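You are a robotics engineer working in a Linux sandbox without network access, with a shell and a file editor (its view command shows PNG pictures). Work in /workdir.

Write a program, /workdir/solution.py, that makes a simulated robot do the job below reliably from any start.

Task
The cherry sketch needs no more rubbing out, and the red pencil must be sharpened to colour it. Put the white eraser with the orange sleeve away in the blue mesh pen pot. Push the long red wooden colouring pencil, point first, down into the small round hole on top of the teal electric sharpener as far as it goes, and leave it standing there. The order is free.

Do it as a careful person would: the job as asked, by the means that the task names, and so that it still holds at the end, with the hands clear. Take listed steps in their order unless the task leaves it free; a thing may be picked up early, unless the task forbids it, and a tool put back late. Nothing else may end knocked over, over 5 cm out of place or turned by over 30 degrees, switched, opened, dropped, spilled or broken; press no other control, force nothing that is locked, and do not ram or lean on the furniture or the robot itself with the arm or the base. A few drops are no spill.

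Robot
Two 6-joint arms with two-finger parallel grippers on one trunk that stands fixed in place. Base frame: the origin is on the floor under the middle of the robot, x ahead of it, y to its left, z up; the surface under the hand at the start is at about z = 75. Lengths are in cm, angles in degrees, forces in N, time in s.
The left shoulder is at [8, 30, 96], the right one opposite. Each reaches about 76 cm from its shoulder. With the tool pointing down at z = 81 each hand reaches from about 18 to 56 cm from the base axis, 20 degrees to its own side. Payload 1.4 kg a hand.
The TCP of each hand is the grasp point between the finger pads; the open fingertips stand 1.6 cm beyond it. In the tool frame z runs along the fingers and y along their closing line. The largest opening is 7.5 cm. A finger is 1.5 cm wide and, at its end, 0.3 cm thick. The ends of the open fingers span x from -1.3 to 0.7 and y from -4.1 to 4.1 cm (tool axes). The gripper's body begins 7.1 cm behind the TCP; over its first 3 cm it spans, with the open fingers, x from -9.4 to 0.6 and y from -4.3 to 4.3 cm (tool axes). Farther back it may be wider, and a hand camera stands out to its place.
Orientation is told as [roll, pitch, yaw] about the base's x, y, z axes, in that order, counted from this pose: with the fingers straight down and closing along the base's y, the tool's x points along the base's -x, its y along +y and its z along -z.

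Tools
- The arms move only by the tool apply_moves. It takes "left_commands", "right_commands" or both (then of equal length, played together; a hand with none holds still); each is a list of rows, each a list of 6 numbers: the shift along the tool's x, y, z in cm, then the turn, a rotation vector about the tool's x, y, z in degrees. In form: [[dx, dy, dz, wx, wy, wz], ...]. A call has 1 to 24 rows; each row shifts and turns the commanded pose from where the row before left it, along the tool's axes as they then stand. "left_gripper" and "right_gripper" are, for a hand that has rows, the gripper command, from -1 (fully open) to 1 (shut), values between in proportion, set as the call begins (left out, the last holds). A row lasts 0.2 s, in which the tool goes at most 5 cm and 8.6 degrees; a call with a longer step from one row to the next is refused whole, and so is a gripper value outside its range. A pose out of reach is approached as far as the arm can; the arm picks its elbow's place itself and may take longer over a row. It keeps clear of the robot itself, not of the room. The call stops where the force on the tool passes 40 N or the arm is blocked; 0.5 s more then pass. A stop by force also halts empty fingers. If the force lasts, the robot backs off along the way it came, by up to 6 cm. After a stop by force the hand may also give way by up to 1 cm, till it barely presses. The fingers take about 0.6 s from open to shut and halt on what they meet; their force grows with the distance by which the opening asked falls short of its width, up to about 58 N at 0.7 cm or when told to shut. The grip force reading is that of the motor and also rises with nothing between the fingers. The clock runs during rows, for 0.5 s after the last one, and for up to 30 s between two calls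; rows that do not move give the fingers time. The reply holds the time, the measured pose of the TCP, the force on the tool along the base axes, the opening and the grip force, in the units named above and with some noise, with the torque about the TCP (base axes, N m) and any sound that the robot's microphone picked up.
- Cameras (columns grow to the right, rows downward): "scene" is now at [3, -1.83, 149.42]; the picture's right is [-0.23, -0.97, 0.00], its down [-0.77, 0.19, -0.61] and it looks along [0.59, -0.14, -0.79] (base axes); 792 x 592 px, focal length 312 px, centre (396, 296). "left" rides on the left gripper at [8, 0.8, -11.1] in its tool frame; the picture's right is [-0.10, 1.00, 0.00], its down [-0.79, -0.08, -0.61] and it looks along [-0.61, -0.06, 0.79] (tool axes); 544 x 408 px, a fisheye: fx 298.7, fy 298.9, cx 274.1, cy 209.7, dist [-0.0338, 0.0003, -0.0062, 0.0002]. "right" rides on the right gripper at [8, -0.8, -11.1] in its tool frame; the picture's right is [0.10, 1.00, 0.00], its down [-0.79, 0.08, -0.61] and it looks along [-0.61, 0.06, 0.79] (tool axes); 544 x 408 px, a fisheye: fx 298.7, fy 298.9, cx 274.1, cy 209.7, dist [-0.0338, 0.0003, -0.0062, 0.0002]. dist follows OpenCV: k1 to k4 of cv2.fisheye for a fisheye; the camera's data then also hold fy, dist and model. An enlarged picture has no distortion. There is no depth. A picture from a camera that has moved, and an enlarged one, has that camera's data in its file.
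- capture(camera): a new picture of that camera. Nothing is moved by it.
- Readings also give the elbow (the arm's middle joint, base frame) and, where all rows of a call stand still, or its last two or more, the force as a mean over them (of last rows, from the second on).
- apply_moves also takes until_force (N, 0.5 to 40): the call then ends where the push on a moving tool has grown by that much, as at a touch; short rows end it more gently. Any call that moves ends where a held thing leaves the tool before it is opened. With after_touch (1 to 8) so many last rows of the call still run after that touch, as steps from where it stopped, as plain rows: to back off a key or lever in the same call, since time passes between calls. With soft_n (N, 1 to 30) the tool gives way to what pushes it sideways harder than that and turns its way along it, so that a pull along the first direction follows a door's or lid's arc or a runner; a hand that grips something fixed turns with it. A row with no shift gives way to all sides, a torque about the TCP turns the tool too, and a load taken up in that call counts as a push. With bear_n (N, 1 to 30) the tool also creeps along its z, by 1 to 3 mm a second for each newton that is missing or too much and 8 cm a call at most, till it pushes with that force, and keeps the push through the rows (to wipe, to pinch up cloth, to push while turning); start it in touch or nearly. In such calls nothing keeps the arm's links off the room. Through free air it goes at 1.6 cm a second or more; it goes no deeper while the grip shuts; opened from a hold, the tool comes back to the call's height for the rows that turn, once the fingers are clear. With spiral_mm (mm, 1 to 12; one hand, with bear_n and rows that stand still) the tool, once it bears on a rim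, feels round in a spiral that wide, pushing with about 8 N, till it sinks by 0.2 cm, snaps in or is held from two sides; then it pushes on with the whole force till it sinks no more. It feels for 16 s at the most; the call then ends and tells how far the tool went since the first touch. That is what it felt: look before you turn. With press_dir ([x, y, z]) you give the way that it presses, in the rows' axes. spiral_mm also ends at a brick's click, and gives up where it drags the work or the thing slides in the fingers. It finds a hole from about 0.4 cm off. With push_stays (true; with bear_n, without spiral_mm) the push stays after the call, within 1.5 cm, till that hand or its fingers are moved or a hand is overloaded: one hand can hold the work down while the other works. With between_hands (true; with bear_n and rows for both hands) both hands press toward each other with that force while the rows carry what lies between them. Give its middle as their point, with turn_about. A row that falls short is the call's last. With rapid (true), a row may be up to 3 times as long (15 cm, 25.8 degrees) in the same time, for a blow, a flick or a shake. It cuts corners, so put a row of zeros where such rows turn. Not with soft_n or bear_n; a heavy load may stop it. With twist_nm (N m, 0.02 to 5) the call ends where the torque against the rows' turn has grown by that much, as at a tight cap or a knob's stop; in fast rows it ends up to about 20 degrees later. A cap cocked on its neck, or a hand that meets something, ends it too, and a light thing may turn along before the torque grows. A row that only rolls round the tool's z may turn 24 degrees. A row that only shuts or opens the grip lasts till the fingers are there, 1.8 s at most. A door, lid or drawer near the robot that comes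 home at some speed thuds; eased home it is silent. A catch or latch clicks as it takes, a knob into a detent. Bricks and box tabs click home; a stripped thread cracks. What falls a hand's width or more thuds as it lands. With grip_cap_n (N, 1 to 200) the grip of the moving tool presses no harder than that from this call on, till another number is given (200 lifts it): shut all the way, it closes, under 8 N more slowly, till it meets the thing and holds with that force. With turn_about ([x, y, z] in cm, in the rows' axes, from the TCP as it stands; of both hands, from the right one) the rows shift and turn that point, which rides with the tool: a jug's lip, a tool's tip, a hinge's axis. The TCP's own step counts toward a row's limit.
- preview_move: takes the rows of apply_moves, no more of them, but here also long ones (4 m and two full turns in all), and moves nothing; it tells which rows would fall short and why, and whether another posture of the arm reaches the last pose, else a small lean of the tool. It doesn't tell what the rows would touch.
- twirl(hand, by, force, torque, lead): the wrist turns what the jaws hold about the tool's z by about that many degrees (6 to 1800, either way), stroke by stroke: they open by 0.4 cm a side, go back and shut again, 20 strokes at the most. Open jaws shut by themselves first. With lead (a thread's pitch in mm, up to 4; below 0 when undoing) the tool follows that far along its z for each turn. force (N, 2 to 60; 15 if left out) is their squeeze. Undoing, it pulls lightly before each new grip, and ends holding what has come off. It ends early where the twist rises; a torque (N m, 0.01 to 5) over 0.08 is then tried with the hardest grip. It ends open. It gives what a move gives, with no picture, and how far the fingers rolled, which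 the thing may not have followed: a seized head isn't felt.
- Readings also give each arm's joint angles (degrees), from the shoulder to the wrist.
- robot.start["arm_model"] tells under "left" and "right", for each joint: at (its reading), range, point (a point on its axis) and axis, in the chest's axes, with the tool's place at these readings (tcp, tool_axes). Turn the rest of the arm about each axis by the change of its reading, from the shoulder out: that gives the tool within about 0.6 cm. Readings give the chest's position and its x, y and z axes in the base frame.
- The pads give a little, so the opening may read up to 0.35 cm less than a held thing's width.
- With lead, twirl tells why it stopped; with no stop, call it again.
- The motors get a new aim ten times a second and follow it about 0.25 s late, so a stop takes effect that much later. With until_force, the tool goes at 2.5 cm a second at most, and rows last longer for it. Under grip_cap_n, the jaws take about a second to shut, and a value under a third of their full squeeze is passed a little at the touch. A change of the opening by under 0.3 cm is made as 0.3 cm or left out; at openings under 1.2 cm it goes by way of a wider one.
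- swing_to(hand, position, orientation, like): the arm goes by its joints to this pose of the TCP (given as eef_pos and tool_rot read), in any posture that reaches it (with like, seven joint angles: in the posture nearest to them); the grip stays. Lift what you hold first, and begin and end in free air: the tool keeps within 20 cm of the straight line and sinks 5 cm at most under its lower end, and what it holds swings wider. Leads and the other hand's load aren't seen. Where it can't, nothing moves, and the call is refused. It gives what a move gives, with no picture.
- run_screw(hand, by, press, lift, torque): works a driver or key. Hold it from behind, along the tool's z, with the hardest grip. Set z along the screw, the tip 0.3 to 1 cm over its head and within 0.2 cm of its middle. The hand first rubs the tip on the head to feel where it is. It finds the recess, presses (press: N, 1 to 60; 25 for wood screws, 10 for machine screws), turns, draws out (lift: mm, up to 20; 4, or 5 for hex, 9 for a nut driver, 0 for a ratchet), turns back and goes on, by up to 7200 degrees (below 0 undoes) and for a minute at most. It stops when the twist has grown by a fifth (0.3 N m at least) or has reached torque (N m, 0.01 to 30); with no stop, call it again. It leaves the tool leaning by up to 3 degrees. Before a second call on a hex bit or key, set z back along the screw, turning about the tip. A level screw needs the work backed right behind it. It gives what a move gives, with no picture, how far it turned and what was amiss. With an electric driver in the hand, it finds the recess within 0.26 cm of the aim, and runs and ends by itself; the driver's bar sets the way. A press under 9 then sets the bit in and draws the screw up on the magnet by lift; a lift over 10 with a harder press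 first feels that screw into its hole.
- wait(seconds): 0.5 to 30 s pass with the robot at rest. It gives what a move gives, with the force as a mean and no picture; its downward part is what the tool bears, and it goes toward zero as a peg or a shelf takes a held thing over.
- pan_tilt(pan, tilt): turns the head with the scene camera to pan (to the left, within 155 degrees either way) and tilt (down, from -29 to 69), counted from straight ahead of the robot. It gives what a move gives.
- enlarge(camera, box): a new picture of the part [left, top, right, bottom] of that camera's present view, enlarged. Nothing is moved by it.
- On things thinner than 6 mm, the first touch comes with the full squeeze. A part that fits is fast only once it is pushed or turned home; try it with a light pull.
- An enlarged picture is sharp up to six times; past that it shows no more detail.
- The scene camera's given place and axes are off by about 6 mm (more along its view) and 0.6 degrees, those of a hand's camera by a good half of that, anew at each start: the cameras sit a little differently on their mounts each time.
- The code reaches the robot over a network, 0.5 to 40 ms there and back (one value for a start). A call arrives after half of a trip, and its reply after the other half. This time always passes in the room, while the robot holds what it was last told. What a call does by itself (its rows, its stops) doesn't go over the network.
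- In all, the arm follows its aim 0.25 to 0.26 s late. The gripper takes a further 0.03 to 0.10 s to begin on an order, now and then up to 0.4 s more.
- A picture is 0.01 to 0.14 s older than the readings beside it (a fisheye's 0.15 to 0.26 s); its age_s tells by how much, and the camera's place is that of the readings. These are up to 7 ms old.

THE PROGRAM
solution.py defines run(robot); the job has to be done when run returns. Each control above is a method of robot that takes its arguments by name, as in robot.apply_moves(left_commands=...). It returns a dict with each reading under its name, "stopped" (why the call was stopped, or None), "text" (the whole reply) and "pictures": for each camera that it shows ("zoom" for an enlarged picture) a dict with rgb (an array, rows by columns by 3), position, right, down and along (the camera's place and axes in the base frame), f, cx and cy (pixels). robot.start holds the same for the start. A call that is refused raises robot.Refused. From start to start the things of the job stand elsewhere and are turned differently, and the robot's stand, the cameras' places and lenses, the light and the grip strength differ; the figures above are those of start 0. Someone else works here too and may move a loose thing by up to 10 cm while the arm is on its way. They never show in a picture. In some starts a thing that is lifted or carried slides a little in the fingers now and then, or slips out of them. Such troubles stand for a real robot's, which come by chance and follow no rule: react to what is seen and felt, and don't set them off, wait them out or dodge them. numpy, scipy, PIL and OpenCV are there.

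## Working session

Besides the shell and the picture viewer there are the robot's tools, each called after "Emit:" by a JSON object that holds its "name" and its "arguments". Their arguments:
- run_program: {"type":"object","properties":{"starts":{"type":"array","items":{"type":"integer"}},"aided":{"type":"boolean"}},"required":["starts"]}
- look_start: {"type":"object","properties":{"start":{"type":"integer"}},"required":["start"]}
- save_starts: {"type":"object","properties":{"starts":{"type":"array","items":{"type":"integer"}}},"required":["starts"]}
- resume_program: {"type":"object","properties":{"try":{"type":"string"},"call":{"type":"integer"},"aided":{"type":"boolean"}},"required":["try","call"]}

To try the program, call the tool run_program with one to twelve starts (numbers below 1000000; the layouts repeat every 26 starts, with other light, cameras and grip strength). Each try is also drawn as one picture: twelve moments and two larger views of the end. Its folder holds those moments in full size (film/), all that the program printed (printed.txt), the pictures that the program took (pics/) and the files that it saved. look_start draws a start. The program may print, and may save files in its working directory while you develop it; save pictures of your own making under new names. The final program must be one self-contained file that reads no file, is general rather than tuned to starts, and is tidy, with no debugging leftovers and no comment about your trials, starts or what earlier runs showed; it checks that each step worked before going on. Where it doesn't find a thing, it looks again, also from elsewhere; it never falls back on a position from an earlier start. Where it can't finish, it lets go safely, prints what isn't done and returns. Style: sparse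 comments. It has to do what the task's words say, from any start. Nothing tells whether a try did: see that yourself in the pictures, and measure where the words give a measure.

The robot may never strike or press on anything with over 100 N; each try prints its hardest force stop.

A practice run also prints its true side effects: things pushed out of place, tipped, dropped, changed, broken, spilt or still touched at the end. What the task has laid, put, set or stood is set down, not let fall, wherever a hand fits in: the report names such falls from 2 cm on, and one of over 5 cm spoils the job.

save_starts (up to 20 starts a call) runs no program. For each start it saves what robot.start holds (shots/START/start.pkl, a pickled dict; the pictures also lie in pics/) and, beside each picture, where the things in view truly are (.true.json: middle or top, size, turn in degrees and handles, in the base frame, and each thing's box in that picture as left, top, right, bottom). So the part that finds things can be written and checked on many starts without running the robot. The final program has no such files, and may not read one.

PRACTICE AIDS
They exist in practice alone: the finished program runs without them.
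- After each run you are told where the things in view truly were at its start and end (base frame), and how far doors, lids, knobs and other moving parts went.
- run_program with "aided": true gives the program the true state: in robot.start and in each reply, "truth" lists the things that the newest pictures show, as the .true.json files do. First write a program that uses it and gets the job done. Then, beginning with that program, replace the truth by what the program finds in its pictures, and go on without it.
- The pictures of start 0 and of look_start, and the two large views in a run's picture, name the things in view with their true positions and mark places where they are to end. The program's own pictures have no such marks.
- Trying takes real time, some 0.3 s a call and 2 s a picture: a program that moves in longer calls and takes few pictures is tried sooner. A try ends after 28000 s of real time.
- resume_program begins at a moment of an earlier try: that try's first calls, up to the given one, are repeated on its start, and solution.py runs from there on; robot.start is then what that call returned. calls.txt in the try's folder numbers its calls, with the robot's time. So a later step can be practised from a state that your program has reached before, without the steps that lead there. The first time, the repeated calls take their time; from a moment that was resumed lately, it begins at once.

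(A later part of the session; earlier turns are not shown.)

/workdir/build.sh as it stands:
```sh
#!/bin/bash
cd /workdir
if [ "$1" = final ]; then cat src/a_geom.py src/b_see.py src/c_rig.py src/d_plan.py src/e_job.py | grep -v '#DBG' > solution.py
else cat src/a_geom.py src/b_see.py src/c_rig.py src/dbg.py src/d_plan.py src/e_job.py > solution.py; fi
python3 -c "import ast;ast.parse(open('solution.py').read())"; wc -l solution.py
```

```bash
cd /workdir && cat src/e_job.py
```

```text
# ---------------------------------------------------------------- the job

WORK_MIDDLE, WORK_HALF = np.array([56.0, -6.0, DESK]), (25, 42)
ATTEMPTS = 8
IN_POT = "in the pot"


class Job:
    def __init__(self, robot):
        self.robot = robot
        self.readings = dict(robot.start)
        self.room = Room()
        self.arms = [Arm(robot, self.readings, self.room, name) for name in SIDE]
        self.arms[0].partner, self.arms[1].partner = self.arms[::-1]
        self.mounts, self.mount_errors = {}, {}
        for arm in self.arms:
            picture, (p, r) = robot.start["pictures"][arm.name], arm.pose
            self.mounts[arm] = reposed(picture, r.T @ (picture["position"] - p), r.T)
            self.mount_errors[arm] = camera_error(self.mounts[arm], arm.width)
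        self.scene = None
        self.overview = None
        self.landmarks = []
        self.last_seen = {}
        self.empty_places = []
        self.pencil_proud = False

    # ------------------------------------------------------------ looking

    def corrected(self, arm, picture):
        return reposed(picture, picture["position"] + arm.pose[1] @ self.mount_errors[arm] - arm.sag * UP)

    def capture(self, arm):
        return self.corrected(arm, self.robot.capture(camera=arm.name)["pictures"][arm.name])

    def close_up(self, arm, centre, size):
        """An enlarged picture of a box, by the arm's camera or, without an arm, by the scene camera."""
        view = self.scene
        if arm:
            mount, (p, r) = self.mounts[arm], arm.pose
            view = self.corrected(arm, reposed(mount, p + r @ mount["position"], r))
        uv = project(view, box_corners(centre, X, size))
        limit = np.array(view["rgb"].shape[1::-1])
        low, high = np.clip([uv.min(0), uv.max(0)], 0, limit)
        if (high - low).min() < 8:
            raise Trouble("the place is out of the camera's view")
        box = [int(v) for v in (*low, *high)]
        picture = self.robot.enlarge(camera=arm.name if arm else "scene", box=box)["pictures"]["zoom"]
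        return self.corrected(arm, picture) if arm else picture

    def take_overview(self):
        return self.close_up(None, WORK_MIDDLE + 4 * UP, (2 * WORK_HALF[0], 2 * WORK_HALF[1], 8))

    def views(self):
        """Pictures of the desk with the region each covers: one overall, then closer, then from the hands."""
        yield self.overview, WORK_MIDDLE, WORK_HALF
        for y in (-2, 22, -26, 44, -48):
            centre = np.array([54.0, y, DESK])
            yield self.close_up(None, centre + 4 * UP, (50, 40, 10)), centre, (27, 22)
        for arm in self.arms:
            side = SIDE[arm.name]
            for x, y, azimuth, lean in ((44, 12, 150, 15), (52, 0, 110, 35), (52, 34, 190, 20), (54, 22, 250, 15)):
                p, r = np.array([x, y * side, DESK + 18]), leaning(heading(azimuth * side), lean)
                if risk(arm, p[None], r[None], arm.opening)[0] < 3:
                    arm.travel(p, r)
                    yield self.capture(arm), p * FLAT + DESK * UP, (24, 24)
            arm.park()

    def search(self, name, finder):
        for picture, centre, half in self.views():
            found = finder(picture, centre, half)
            log('search', name, centre, found)  #DBG
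            if found is not None:
                for arm in self.arms:
                    arm.park()
                return found
        self.empty_places = []
        raise Trouble("the %s was not found" % name)

    def misleads(self, place):
        """Whether a hand has looked here more than once in vain."""
        return sum(norm(place - empty) < 3 for empty in self.empty_places) > 1

    def closer(self, picture, centre, size):
        """A sharper picture of a box, by the camera that took this picture."""
        for arm in self.arms:
            if norm(picture["position"] - arm.pose[0]) < 20:
                return self.close_up(arm, centre, size)
        return self.close_up(None, centre, size)

    def sharpener_in(self, picture, centre, half):
        mouth = find_mouth(picture, centre, half)
        return None if mouth is None else fit_sharpener(picture, mouth)

    def eraser_in(self, picture, centre, half):
        """The eraser, in the pot or on the desk; or None."""
        pot = self.room.pot
        if (np.abs(pot - centre)[:2] < np.array(half) - 6).all():
            closer = self.closer(picture, pot - 5 * UP, (11, 11, 11))
            seen = find_pot(closer, pot, (7, 7), 0.8)
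            log('orange in pot', seen, seen is not None and orange_in_pot(closer, seen))  #DBG
            if seen is not None and orange_in_pot(closer, seen) > 1.0:
                return IN_POT
        plan = Plan(picture, centre + 0.6 * UP, half, 0.1)
        for spot in [spot for spot in eraser_spots(plan) if plan.on_desk(spot) and not self.misleads(spot)][:7]:
            doubt = 0.3 if norm(picture["position"] - self.room.eye) < 5 else 2.0
            eraser, quality = fit_eraser(self.closer(picture, spot, (10, 10, 2)), spot, ERASER_SIZES, doubt)
            log('  eraser?', spot, eraser, quality)  #DBG
            if quality > 0.68:
                return on_desk(eraser)
        return None

    def pencil_in(self, picture, centre, half):
        """The red pencil, lying on the desk with its point in sight; or None."""
        plan = Plan(picture, centre + 0.4 * UP, half, 0.1)
        for shaft in [shaft for shaft in find_shafts(plan) if plan.on_desk(shaft.ends.mean(0))][:3]:
            if shaft.seen > 5:
                middle, along = shaft.ends.mean(0), unit(shaft.ends[0] - shaft.ends[1])
                closer = self.closer(picture, middle, (*(12 + 14 * np.abs(along[:2])), 1))
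                shaft = trace_shaft(closer, middle, along, np.cross(UP, along))
            log('  pencil?', shaft)  #DBG
            pointed = shaft and shaft.wood[0] > max(0.35, shaft.wood[1] + 0.25)
            if pointed and shaft.seen > 8 and 0.5 < shaft.width < 0.98 and not self.misleads(shaft.ends.mean(0)):
                return pencil_of(shaft)
        return None

    def clear_view(self):
        """Puts down whatever is held and takes both arms aside."""
        for arm in sorted(self.arms, key=lambda a: a.held is not None):
            if arm.shut and arm.width > EMPTY_GRIP:
                self.lay_down(arm)
            arm.held, arm.sag = None, 0.0
            if arm.height < DESK + SHARPENER_HEIGHT + 4:
                arm.shift(6 * UP)
            arm.park()

    def survey(self):
        """Finds the desk's edge and what stands and lies on it."""
        if self.scene is None:
            self.robot.pan_tilt(pan=-5, tilt=54)
            self.scene = self.robot.capture(camera="scene")["pictures"]["scene"]
            self.room.eye = self.scene["position"]
        self.overview = self.take_overview()
        self.landmarks = [(finder, finder(self.overview, WORK_MIDDLE, WORK_HALF)) for finder in (find_pot, find_mouth)]
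        desk = Plan(self.overview, WORK_MIDDLE + 0.6 * UP, WORK_HALF, 0.15)
        low = opened(~(desk.yellow | desk.white | desk.blue | desk.teal), 0.75 / desk.cell)
        self.room.clutter = desk.points[::2, ::2][low[::2, ::2]]
        self.room.cord = cord_in(desk)
        self.room.front = desk.points[0, np.argmax(desk.yellow.mean(0) > 0.4), 0]
        log('front', self.room.front)  #DBG
        self.room.sharpener = self.search("sharpener", self.sharpener_in)
        self.room.pot = self.search("pen pot", find_pot)

    def check_landmarks(self, arm, trusting):
        """Makes sure that pot and sharpener stand where the survey found them, as far as the arm lets them show."""
        picture = self.take_overview()
        for finder, before in self.landmarks:
            if before is not None:
                now = finder(picture, before, (16, 16))
                hidden = trusting or sight_gap(self.room.eye, ring(before, 3.0, 8), *arm.balls()) < 7
                if not hidden if now is None else norm(now - before) > 1.5:
                    log('landmark', before, now)  #DBG
                    raise Trouble("the pen pot or the sharpener has been moved")

    def sight_eraser(self, arm, eraser):
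        picture = self.capture(arm)
        doubt = max(1.2, 0.09 * norm(picture["position"] - eraser.centre))
        for spot in eraser_spots(Plan(picture, eraser.centre, (11, 11), 0.08), expected=True)[:5]:
            seen, quality = fit_eraser(self.close_up(arm, spot, (8, 8, 3)), spot, ERASER_SIZES, doubt)
            log('  sight eraser', seen, quality)  #DBG
            if quality > 0.6:
                return on_desk(seen)
        return None

    def sight_held_eraser(self, arm):
        """How the eraser now sits in the fingers."""
        eraser = placed(arm.held, *arm.pose)
        slip = eraser_slip(self.close_up(arm, eraser.centre, (8, 8, 4)), eraser)
        log('  held eraser', slip @ arm.pose[1])  #DBG
        return arm.held._replace(centre=arm.held.centre + slip @ arm.pose[1])

    def sight_pencil(self, arm, pencil):
        plan = Plan(self.capture(arm), pencil.centre, (12, 7), 0.06, pencil.along, np.cross(UP, pencil.along))
        for shaft in find_shafts(plan, np.arange(-25.0, 26)):
            log('  sight pencil', shaft)  #DBG
            if shaft.seen < 4 or not 0.42 < shaft.width < 1.0:
                continue
            order = np.argsort(-shaft.ends @ pencil.along)
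            shaft = shaft._replace(ends=shaft.ends[order], wood=shaft.wood[order])
            seen = pencil_of(shaft)
            slid = (seen.centre - pencil.centre) @ seen.along
            if norm(shaft.ends[0] - shaft.ends[1]) > PAINTED_LENGTH - 1 or shaft.wood[0] > 0.35 and slid > -3:
                return seen
            return seen._replace(centre=seen.centre - slid * seen.along)
        return None

    def sight_offered(self, taker, pencil):
        """The pencil in the other hand as the taker sees it: in the plane of the pads, as near as its length tells."""
        p, r = taker.partner.pose
        picture = self.capture(taker)
        pads = pencil.centre + pencil.along * ((p - pencil.centre) @ pencil.along)
        across = unit(np.cross(r[:, 1], pencil.along))
        for shaft in find_shafts(Plan(picture, pads - 6.5 * pencil.along, (6, 9), 0.06, pencil.along, across),
                                 np.arange(-45.0, 46)):
            order = np.argsort(shaft.ends @ pencil.along)
            blunt, front = shaft.ends[order]
            along, scale = unit(front - blunt), PAINTED_LENGTH / norm(front - blunt)
            log('  sight offered', shaft, norm(np.cross(pads - blunt, along)), (pads - blunt) @ along, scale)  #DBG
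            if shaft.seen > 4 and 0.4 < shaft.width < 1.05 and norm(np.cross(pads - blunt, along)) < 5.0:
                if shaft.wood[order[1]] > 0.35 and scale > 1.15:
                    blunt = front - PAINTED_LENGTH * along
                elif shaft.wood[order[1]] > 0.35 and scale > 0.85:
                    blunt = picture["position"] + scale * (blunt - picture["position"])
                return pencil._replace(centre=blunt + along * PENCIL_LENGTH / 2, along=along)
        raise Trouble("the pencil does not show in the other hand")

    def sight_upright(self, watcher):
        """Both ends of the red shaft over the mouth, from the scene camera's and the watcher's views together."""
        mouth, pictures, shafts = self.room.sharpener.mouth, [], []
        for arm, tilt_doubt in ((None, 0.5), (watcher, 4.0)):
            pictures.append(centred_on_funnel(self.close_up(arm, mouth + 5 * UP, (8, 8, 24)), mouth, tilt_doubt))
            if pictures[-1] is None:
                raise Trouble("the sharpener's mouth is not in sight")
            shafts.append(upright_shaft(pictures[-1], mouth))
            log('  upright', pictures[-1]['position'], shafts[-1])  #DBG
            if shafts[-1] is None:
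                raise Trouble("the pencil does not show over the sharpener")
        eye, camera = (picture["position"] for picture in pictures)
        normal = np.cross(*(shafts[0].ends - eye))
        rays = shafts[1].ends - camera
        return camera + rays * (((eye - camera) @ normal) / (rays @ normal))[:, None], shafts[1].wood

    # ------------------------------------------------------------ picking up and putting down

    def approach(self, name, thing, plan, sight):
        """Brings the open fingers down to the desk around a lying thing, looking at it on the way.

        Returns the grasp and the thing as last seen.
        """
        same_place = norm(thing.centre - self.last_seen.get(name, 0)) < 1.0
        self.last_seen[name] = thing.centre
        grasp = plan(self.arms, thing)
        if grasp is None:
            raise Trouble("the %s is out of reach" % name)
        arm, hover, felt = grasp.arm, plan_first_look(grasp), False
        for look in range(9):
            log('grasp', arm.name, grasp.cost, grasp.position, angle(grasp.axes[:, 2], -UP), grasp.opening, hover - grasp.position)  #DBG
            if arm.opening != grasp.opening:
                arm.grip(grasp.opening)
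            arm.travel(hover, grasp.axes)
            arm.settle(hover, within=0.6)
            if look < 2:
                self.check_landmarks(arm, same_place)
            seen = sight(arm, thing)
            if seen is None:
                self.room.blind_views.append(thing.centre - arm.pose[0] - arm.pose[1] @ camera_place(arm.name))
                self.empty_places.append(self.last_seen[name])
                raise Trouble("the %s does not show where it was" % name)
            error = (seen.centre - thing.centre) * FLAT
            if not same_place and (norm(error) > 3.0 or abs(seen.along @ thing.along) < 0.9):
                raise Trouble("the %s may have been moved" % name)
            self.room.shift(error)
            thing, grasp, last = seen, plan([arm], seen, grasp), grasp
            if grasp is None:
                raise Trouble("the %s is out of reach" % name)
            steady = norm(grasp.position - last.position) < 1.2 and turn_size(grasp.axes, last.axes) < 12
            if look > 1 and steady and grasp.opening == last.opening:
                arm.slide(arm.aim[0] + (grasp.position - arm.pose[0]) * FLAT - 0.5 * UP, grasp.axes)
                arm.settle(grasp.position * FLAT + UP * arm.height, within=0.25, tries=2)
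                off = arm.lower(grasp.position[2] + arm.sag, 1.8)
                if abs(off) < 0.6 or felt and off < 1.0:
                    return grasp, thing
                if felt or off > 2.0:
                    arm.failed_grasps.append(grasp.axes)
                    raise Trouble("the fingers came down on something")
                arm.sag, felt = arm.sag + off, True
            hover = grasp.position + UP * (arm.sag + (3.0 if look else 6.0))
        raise Trouble("the hand did not come to rest over the %s" % name)

    def pick_up(self, name, thing, plan, sight):
        """Takes a lying thing from the desk and returns the arm that holds it."""
        grasp, thing = self.approach(name, thing, plan, sight)
        arm = grasp.arm
        if grasp.held is None:
            across = np.cross(UP, thing.along)
            cord_side = np.sign(((self.room.cord_near(thing, 3.0) - thing.centre) @ across).sum())
            arm.shift(0.4 * UP - 5.5 * cord_side * across, 0.6)
            raise Trouble("the %s had first to be pushed clear of the cord" % name)
        width = grasp.held.size[0 if abs(grasp.held.along[1]) > 0.7 else 1]
        if abs(grasp.axes[2, 1]) > 0.1 and width + 1.2 < grasp.opening:
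            arm.grip(width + 0.8)
            arm.lower(arm.height - 0.4, 1.0)
        arm.grip(0)
        if not max(EMPTY_GRIP, width - 0.7) < arm.width < width + 0.3:
            arm.grip(grasp.opening)
            arm.failed_grasps.append(grasp.axes)
            raise Trouble("the fingers missed the %s" % name)
        arm.held, arm.sag = grasp.held, 0.0
        self.room.clutter, self.room.blind_views = self.room.clutter_without(thing), []
        crossing = self.room.cord_near(thing, 0.25)
        if len(crossing) > 4:
            way = thing.along * np.sign((grasp.position - crossing.mean(0)) @ thing.along)
            arm.shift(1.5 * UP + way * (((crossing - thing.centre) @ way).max() + thing.size[0] / 2 + 1.5), 0.8)
        arm.shift(5.5 * UP, 1.0)
        return arm

    def lay_down(self, arm):
        goal = arm.held and plan_rest(arm)
        if goal:
            arm.travel(goal.position + 4 * UP, goal.axes)
        arm.lower(goal.position[2] if goal else DESK + 1.5, 1.8)
        arm.grip(min(arm.width + 2, FULL_OPENING))
        arm.shift(7 * UP, 1.0)

    # ------------------------------------------------------------ the eraser

    def hover_over_pot(self, arm):
        """Centres the held eraser over the pot by the hand's camera. Returns the pose in which to let go."""
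        for look in range(5):
            goal = plan_release(arm, arm.held)
            if goal is None:
                raise Trouble("the eraser cannot go into the pot as it is held")
            if look and norm((goal.position - arm.pose[0]) * FLAT) < 1.0 and turn_size(goal.axes, arm.aim[1]) < 12:
                return goal
            centres, radii = tool_balls(arm.name, goal.position, goal.axes, arm.width, arm.held)
            above = goal.position + UP * (self.room.pot[2] + 2.0 - (centres[:, 2] - radii).min())
            arm.travel(above, goal.axes)
            arm.settle(above, within=0.4)
            if look == 0:
                arm.held = self.sight_held_eraser(arm)
            pot = find_pot(self.capture(arm), self.room.pot, (12, 12), 0.8)
            log('pot', self.room.pot, pot, goal.cost, goal.position, angle(goal.axes[:, 2], -UP))  #DBG
            if pot is None:
                raise Trouble("the pen pot is no longer where it was")
            self.room.pot = pot
        raise Trouble("the hand did not come to rest over the pen pot")

    def stow_eraser(self):
        """One go at the eraser. True once it is seen lying in the pot."""
        eraser = self.search("eraser", self.eraser_in)
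        if eraser is IN_POT:
            return True
        arm = self.pick_up("eraser", eraser, plan_eraser_grasp, self.sight_eraser)
        goal = self.hover_over_pot(arm)
        arm.slide(arm.aim[0] + (goal.position - arm.pose[0]) * FLAT - UP, goal.axes)
        lag = arm.lag
        while arm.height > goal.position[2] + 0.3:
            drift = (goal.position - arm.pose[0]) * FLAT
            arm.shift(0.7 * drift - UP * min(1.0, arm.height - goal.position[2]), 0.7)
            if arm.lag > lag + 2.2:
                arm.shift(8 * UP, 1.0)
                raise Trouble("the hand met the pen pot")
        arm.grip(arm.width + 1.0)
        arm.shift(UP * (self.room.pot[2] + 7 - arm.height), 1.0)
        return False

    # ------------------------------------------------------------ the pencil

    def take_offered(self, taker, pencil, side):
        """Closes in on the offered pencil by sight and grips it. Returns how it is then held."""
        for look in range(5):
            seen = self.sight_offered(taker, pencil)
            offset = (taker.partner.pose[0] - seen.centre) @ seen.along
            if look and not 0.0 < offset < 9.0:
                raise Trouble("the pencil has slid too far in the fingers")
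            nearer_end = np.clip(GIVER_OFFSET - 1 - offset, 0, 3.3)
            hold = TAKER_HOLD._replace(centre=TAKER_HOLD.centre + nearer_end * TAKER_ALONG)
            p, r = pose_for(hold, seen.centre, seen.along, side)
            if joints(taker.name, p, r)[1] < 0 or turn_size(r, taker.aim[1]) > 30:
                raise Trouble("the pencil has turned too far in the fingers")
            centred = look > 0 and abs((p - taker.pose[0]) @ r[:, 1]) < 1.0
            pencil, p = seen, p if centred else p + 3.5 * r @ BACK_OFF
            taker.slide(taker.aim[0] + p - taker.pose[0], r, 1.0)
            taker.settle(p, within=0.25, tries=3)
            if centred:
                taker.grip(0)
                if EMPTY_GRIP < taker.width < 1.05:
                    return hold
                break
        raise Trouble("the other hand missed the pencil")

    def hand_over(self, giver):
        """Passes the pencil to the other hand, which takes it near the blunt end and pointing along it."""
        taker = giver.partner
        found = plan_handover(giver)
        if found is None:
            raise Trouble("there is no room to hand the pencil over")
        p, r, side = found
        taker.grip(TAKER_OPENING)
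        giver.travel(p, r)
        pencil = placed(giver.held, *giver.pose)
        p, r = pose_for(TAKER_HOLD, pencil.centre, pencil.along, side)
        taker.travel(p + 7 * r @ BACK_OFF, r)
        try:
            taker.held = self.take_offered(taker, pencil, side)
        except Trouble:
            taker.grip(TAKER_OPENING)
            taker.shift(-6 * taker.aim[1][:, 2], 1.0)
            raise
        giver.grip(3.0)
        giver.shift(-5.5 * giver.aim[1][:, 2], 1.0)
        giver.park()
        return taker

    def align(self, arm, watcher):
        """Brings the pencil upright with its point just over the mouth. Returns how far over."""
        mouth = self.room.sharpener.mouth
        for look in range(8):
            (low, high), wood = self.sight_upright(watcher)
            if wood[0] < 0.2:
                raise Trouble("the pencil's point does not show")
            along = unit(low - high)
            point = low + PENCIL_CONE * along
            miss, tilt, gap = norm((point - mouth) * FLAT), angle(along, -UP), point[2] - mouth[2]
            log('align', point - mouth, along, tilt)  #DBG
            if miss < 0.25 + 0.03 * look and tilt < 3 + 0.4 * look and 0.2 < gap < 1.8:
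                return gap
            p, r = arm.pose
            spin = turn_between(along, -UP) if tilt > 2.5 else np.eye(3)
            p = mouth + UP * (1.0 if tilt < 10 and miss < 2.5 else 2.5) + spin @ (p - point)
            if joints(arm.name, p, spin @ r)[1] < 0:
                raise Trouble("the pencil has turned too far in the fingers")
            if gap < 0.3:
                arm.shift(UP * (2.0 - gap))
            arm.slide(arm.aim[0] + p - arm.pose[0], spin @ arm.aim[1], 1.0)
            arm.settle(p, within=0.12)
        raise Trouble("the pencil could not be brought over the mouth")

    def push_in(self, arm, watcher):
        """Sinks the held pencil to the bottom of the bore."""
        for _ in range(3):
            gap = self.align(arm, watcher)
            bottom = arm.height - gap - BORE_DEPTH
            if 0.6 < arm.lower(bottom, 1.2, 2.0) < BORE_DEPTH - 0.8:
                arm.feel_in()
            if -1.5 < arm.height - bottom < 0.8:
                return
            arm.shift(UP * (bottom + BORE_DEPTH + 3 - arm.aim[0][2]), 1.0)
        raise Trouble("the pencil did not go into the hole")

    def insert(self, arm):
        watcher, mouth = arm.partner, self.room.sharpener.mouth
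        poses = plan_watched_insertion(arm)
        if poses is None:
            raise Trouble("the pencil cannot go into the sharpener as it is held")
        goal, watch = poses
        arm.travel(goal.position + 4 * UP, goal.axes)
        watcher.grip(FULL_OPENING)
        watcher.travel(watch.position, watch.axes)
        self.push_in(arm, watcher)
        self.room.pencil_stands = True
        for pushes in range(3):
            p, r = arm.pose
            arm.grip(5.0)
            arm.slide(withdrawn(p, r), step=1.0)
            arm.park()
            (_, top), _ = self.sight_upright(watcher)
            log('stands', top - mouth, norm(top - mouth) - STANDING_LENGTH)  #DBG
            self.pencil_proud = norm(top - mouth) - STANDING_LENGTH > (1.15 if pushes else 0.6)
            if not self.pencil_proud or pushes == 2:
                return
            arm.travel(withdrawn(p, r), r)
            arm.slide(p, step=1.0)
            arm.grip(0)
            arm.feel_in()

    def pencil_stands(self):
        """Whether the scene camera shows the pencil standing in the mouth, about as high as it should."""
        mouth = self.room.sharpener.mouth
        shaft = upright_shaft(self.close_up(None, mouth + 6 * UP, (7, 7, 18)), mouth)
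        log('scene stands', shaft and shaft.ends - mouth)  #DBG
        if shaft is None:
            return False
        low, high = norm(shaft.ends - mouth)
        return low < 1.8 and abs(high - STANDING_LENGTH) < 2.5

    def stand_pencil(self):
        """One go at the pencil. True once it is seen standing in the sharpener."""
        self.room.pencil_stands = self.pencil_stands()
        if self.room.pencil_stands:
            return True
        arm = self.pick_up("pencil", self.search("pencil", self.pencil_in), plan_pencil_grasp, self.sight_pencil)
        direct = plan_insertion(arm, arm.held)
        passed = plan_insertion(arm.partner, TAKER_HOLD) if -arm.held.centre @ arm.held.along > 2.5 else None
        if cost_of(passed, np.inf) + 2 < cost_of(direct, np.inf):
            self.insert(self.hand_over(arm))
        elif direct:
            self.insert(arm)
        return False

    # ------------------------------------------------------------ the whole

    def attempt(self, step):
        """Repeats a step, each time from a fresh look at the desk, until it reports that its aim is met."""
        for _ in range(ATTEMPTS):
            try:
                self.clear_view()
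                self.survey()
                if step():
                    return True
            except (Trouble, ValueError, self.robot.Refused) as trouble:
                print("Starting over:", trouble)
                log("TROUBLE", trouble)  #DBG
        return False

    def leave(self):
        for _ in range(3):
            with suppress(Trouble, ValueError, self.robot.Refused):
                return self.clear_view()
        print("Not done: the arms could not be taken aside.")


def run(robot):
    job = Job(robot)
    steps = {"the eraser is not in the pen pot": job.stow_eraser,
             "the red pencil does not stand in the sharpener": job.stand_pencil}
    for _ in range(2):
        faults = [fault for fault, step in steps.items() if not job.attempt(step)]
    if job.pencil_proud:
        faults.append("the pencil does not go all the way in")
    job.leave()
    print("Not done: %s." % " and ".join(faults) if faults else "Done.")
```

```bash
cd /workdir && cat > t41.py <<'E'
import numpy as np, cv2
rows=[]
for n in range(5000,5100):
    r=[n]
    for cam in ('scene','left','right'):
        im=cv2.imread(f'shots/{n}/pics/000_{cam}.png')[...,::-1].astype(np.float32)
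        hsv=cv2.cvtColor(im/255,cv2.COLOR_RGB2HSV)
        m=(hsv[...,0]>30)&(hsv[...,0]<70)&(hsv[...,1]>0.3)&(hsv[...,2]>0.25)
        med=np.median(im[m],0); 
        noise=np.median(np.abs(im-cv2.GaussianBlur(im,(0,0),1.2))[m])
        r+= [*med, np.median(hsv[...,0][m]), np.median(hsv[...,1][m]), noise]
    rows.append(r)
a=np.array(rows); np.save('v/stats.npy',a)
names=['R','G','B','hue','sat','noise']
for c,cam in enumerate(('scene','left','right')):
    for k,nm in enumerate(names):
        col=a[:,1+6*c+k]; o=np.argsort(col)
        print(cam,nm,'min',[(int(a[i,0]),round(float(col[i]),2)) for i in o[:3]],'med',round(float(np.median(col)),2),'max',[(int(a[i,0]),round(float(col[i]),2)) for i in o[::-1][:3]])
E
python3 t41.py
```

```text
scene R min [(5097, 160.0), (5016, 164.0), (5004, 165.0)] med 192.0 max [(5002, 253.0), (5047, 227.0), (5017, 225.0)]
scene G min [(5004, 133.0), (5097, 135.0), (5016, 137.0)] med 164.0 max [(5002, 236.0), (5047, 190.0), (5001, 185.0)]
scene B min [(5016, 17.0), (5070, 21.0), (5068, 21.0)] med 27.0 max [(5048, 51.0), (5006, 46.0), (5022, 45.0)]
scene hue min [(5017, 45.43), (5087, 46.05), (5048, 46.62)] med 49.14 max [(5065, 59.58), (5002, 55.3), (5053, 54.82)]
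scene sat min [(5048, 0.73), (5027, 0.77), (5087, 0.77)] med 0.87 max [(5017, 0.9), (5070, 0.9), (5016, 0.9)]
scene noise min [(5097, 0.83), (5056, 0.93), (5059, 0.95)] med 1.41 max [(5048, 2.55), (5098, 2.24), (5095, 2.11)]
left R min [(5034, 132.0), (5064, 142.0), (5004, 150.0)] med 172.0 max [(5029, 207.0), (5024, 205.0), (5099, 204.0)]
left G min [(5034, 105.0), (5064, 118.0), (5022, 122.0)] med 148.0 max [(5024, 173.0), (5029, 171.0), (5099, 170.0)]
left B min [(5080, 11.0), (5091, 13.0), (5094, 13.0)] med 22.0 max [(5022, 46.0), (5006, 41.0), (5040, 39.0)]
left hue min [(5094, 42.77), (5005, 45.53), (5023, 45.73)] med 49.06 max [(5033, 56.86), (5079, 55.38), (5084, 54.72)]
left sat min [(5022, 0.73), (5006, 0.79), (5040, 0.79)] med 0.88 max [(5094, 0.94), (5080, 0.93), (5091, 0.92)]
left noise min [(5065, 0.48), (5013, 0.48), (5068, 0.53)] med 0.92 max [(5079, 1.71), (5049, 1.71), (5092, 1.7)]
right R min [(5070, 164.0), (5004, 169.0), (5014, 169.0)] med 205.0 max [(5095, 254.0), (5000, 254.0), (5009, 245.0)]
right G min [(5070, 137.0), (5004, 144.0), (5093, 145.0)] med 175.0 max [(5000, 240.0), (5095, 234.0), (5026, 211.0)]
right B min [(5010, 13.0), (5070, 16.0), (5080, 17.0)] med 25.0 max [(5000, 40.0), (5095, 38.0), (5006, 37.0)]
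right hue min [(5048, 46.63), (5067, 46.7), (5034, 46.9)] med 49.88 max [(5000, 55.91), (5095, 54.45), (5007, 53.25)]
right sat min [(5006, 0.82), (5012, 0.82), (5048, 0.83)] med 0.88 max [(5010, 0.93), (5080, 0.91), (5070, 0.91)]
right noise min [(5036, 0.55), (5057, 0.55), (5035, 0.58)] med 0.96 max [(5007, 1.8), (5043, 1.77), (5056, 1.71)]
```

```bash
cd /workdir && python3 - <<'E'
import cv2, numpy as np
ims=[]
for n,c in ((5002,'scene'),(5065,'scene'),(5017,'scene'),(5048,'scene'),(5034,'left'),(5094,'left'),(5033,'left'),(5022,'left'),(5000,'right'),(5095,'right'),(5009,'right'),(5070,'right')):
    im=cv2.resize(cv2.imread(f'shots/{n}/pics/000_{c}.png'),(400,300)); cv2.putText(im,f'{n} {c} L{n%26}',(5,20),0,0.6,(0,0,255),2); ims.append(im)
cv2.imwrite('v/ext.png',np.vstack([np.hstack(ims[i:i+4]) for i in (0,4,8)]))
E
./build.sh
```

```text
1739 solution.py
```

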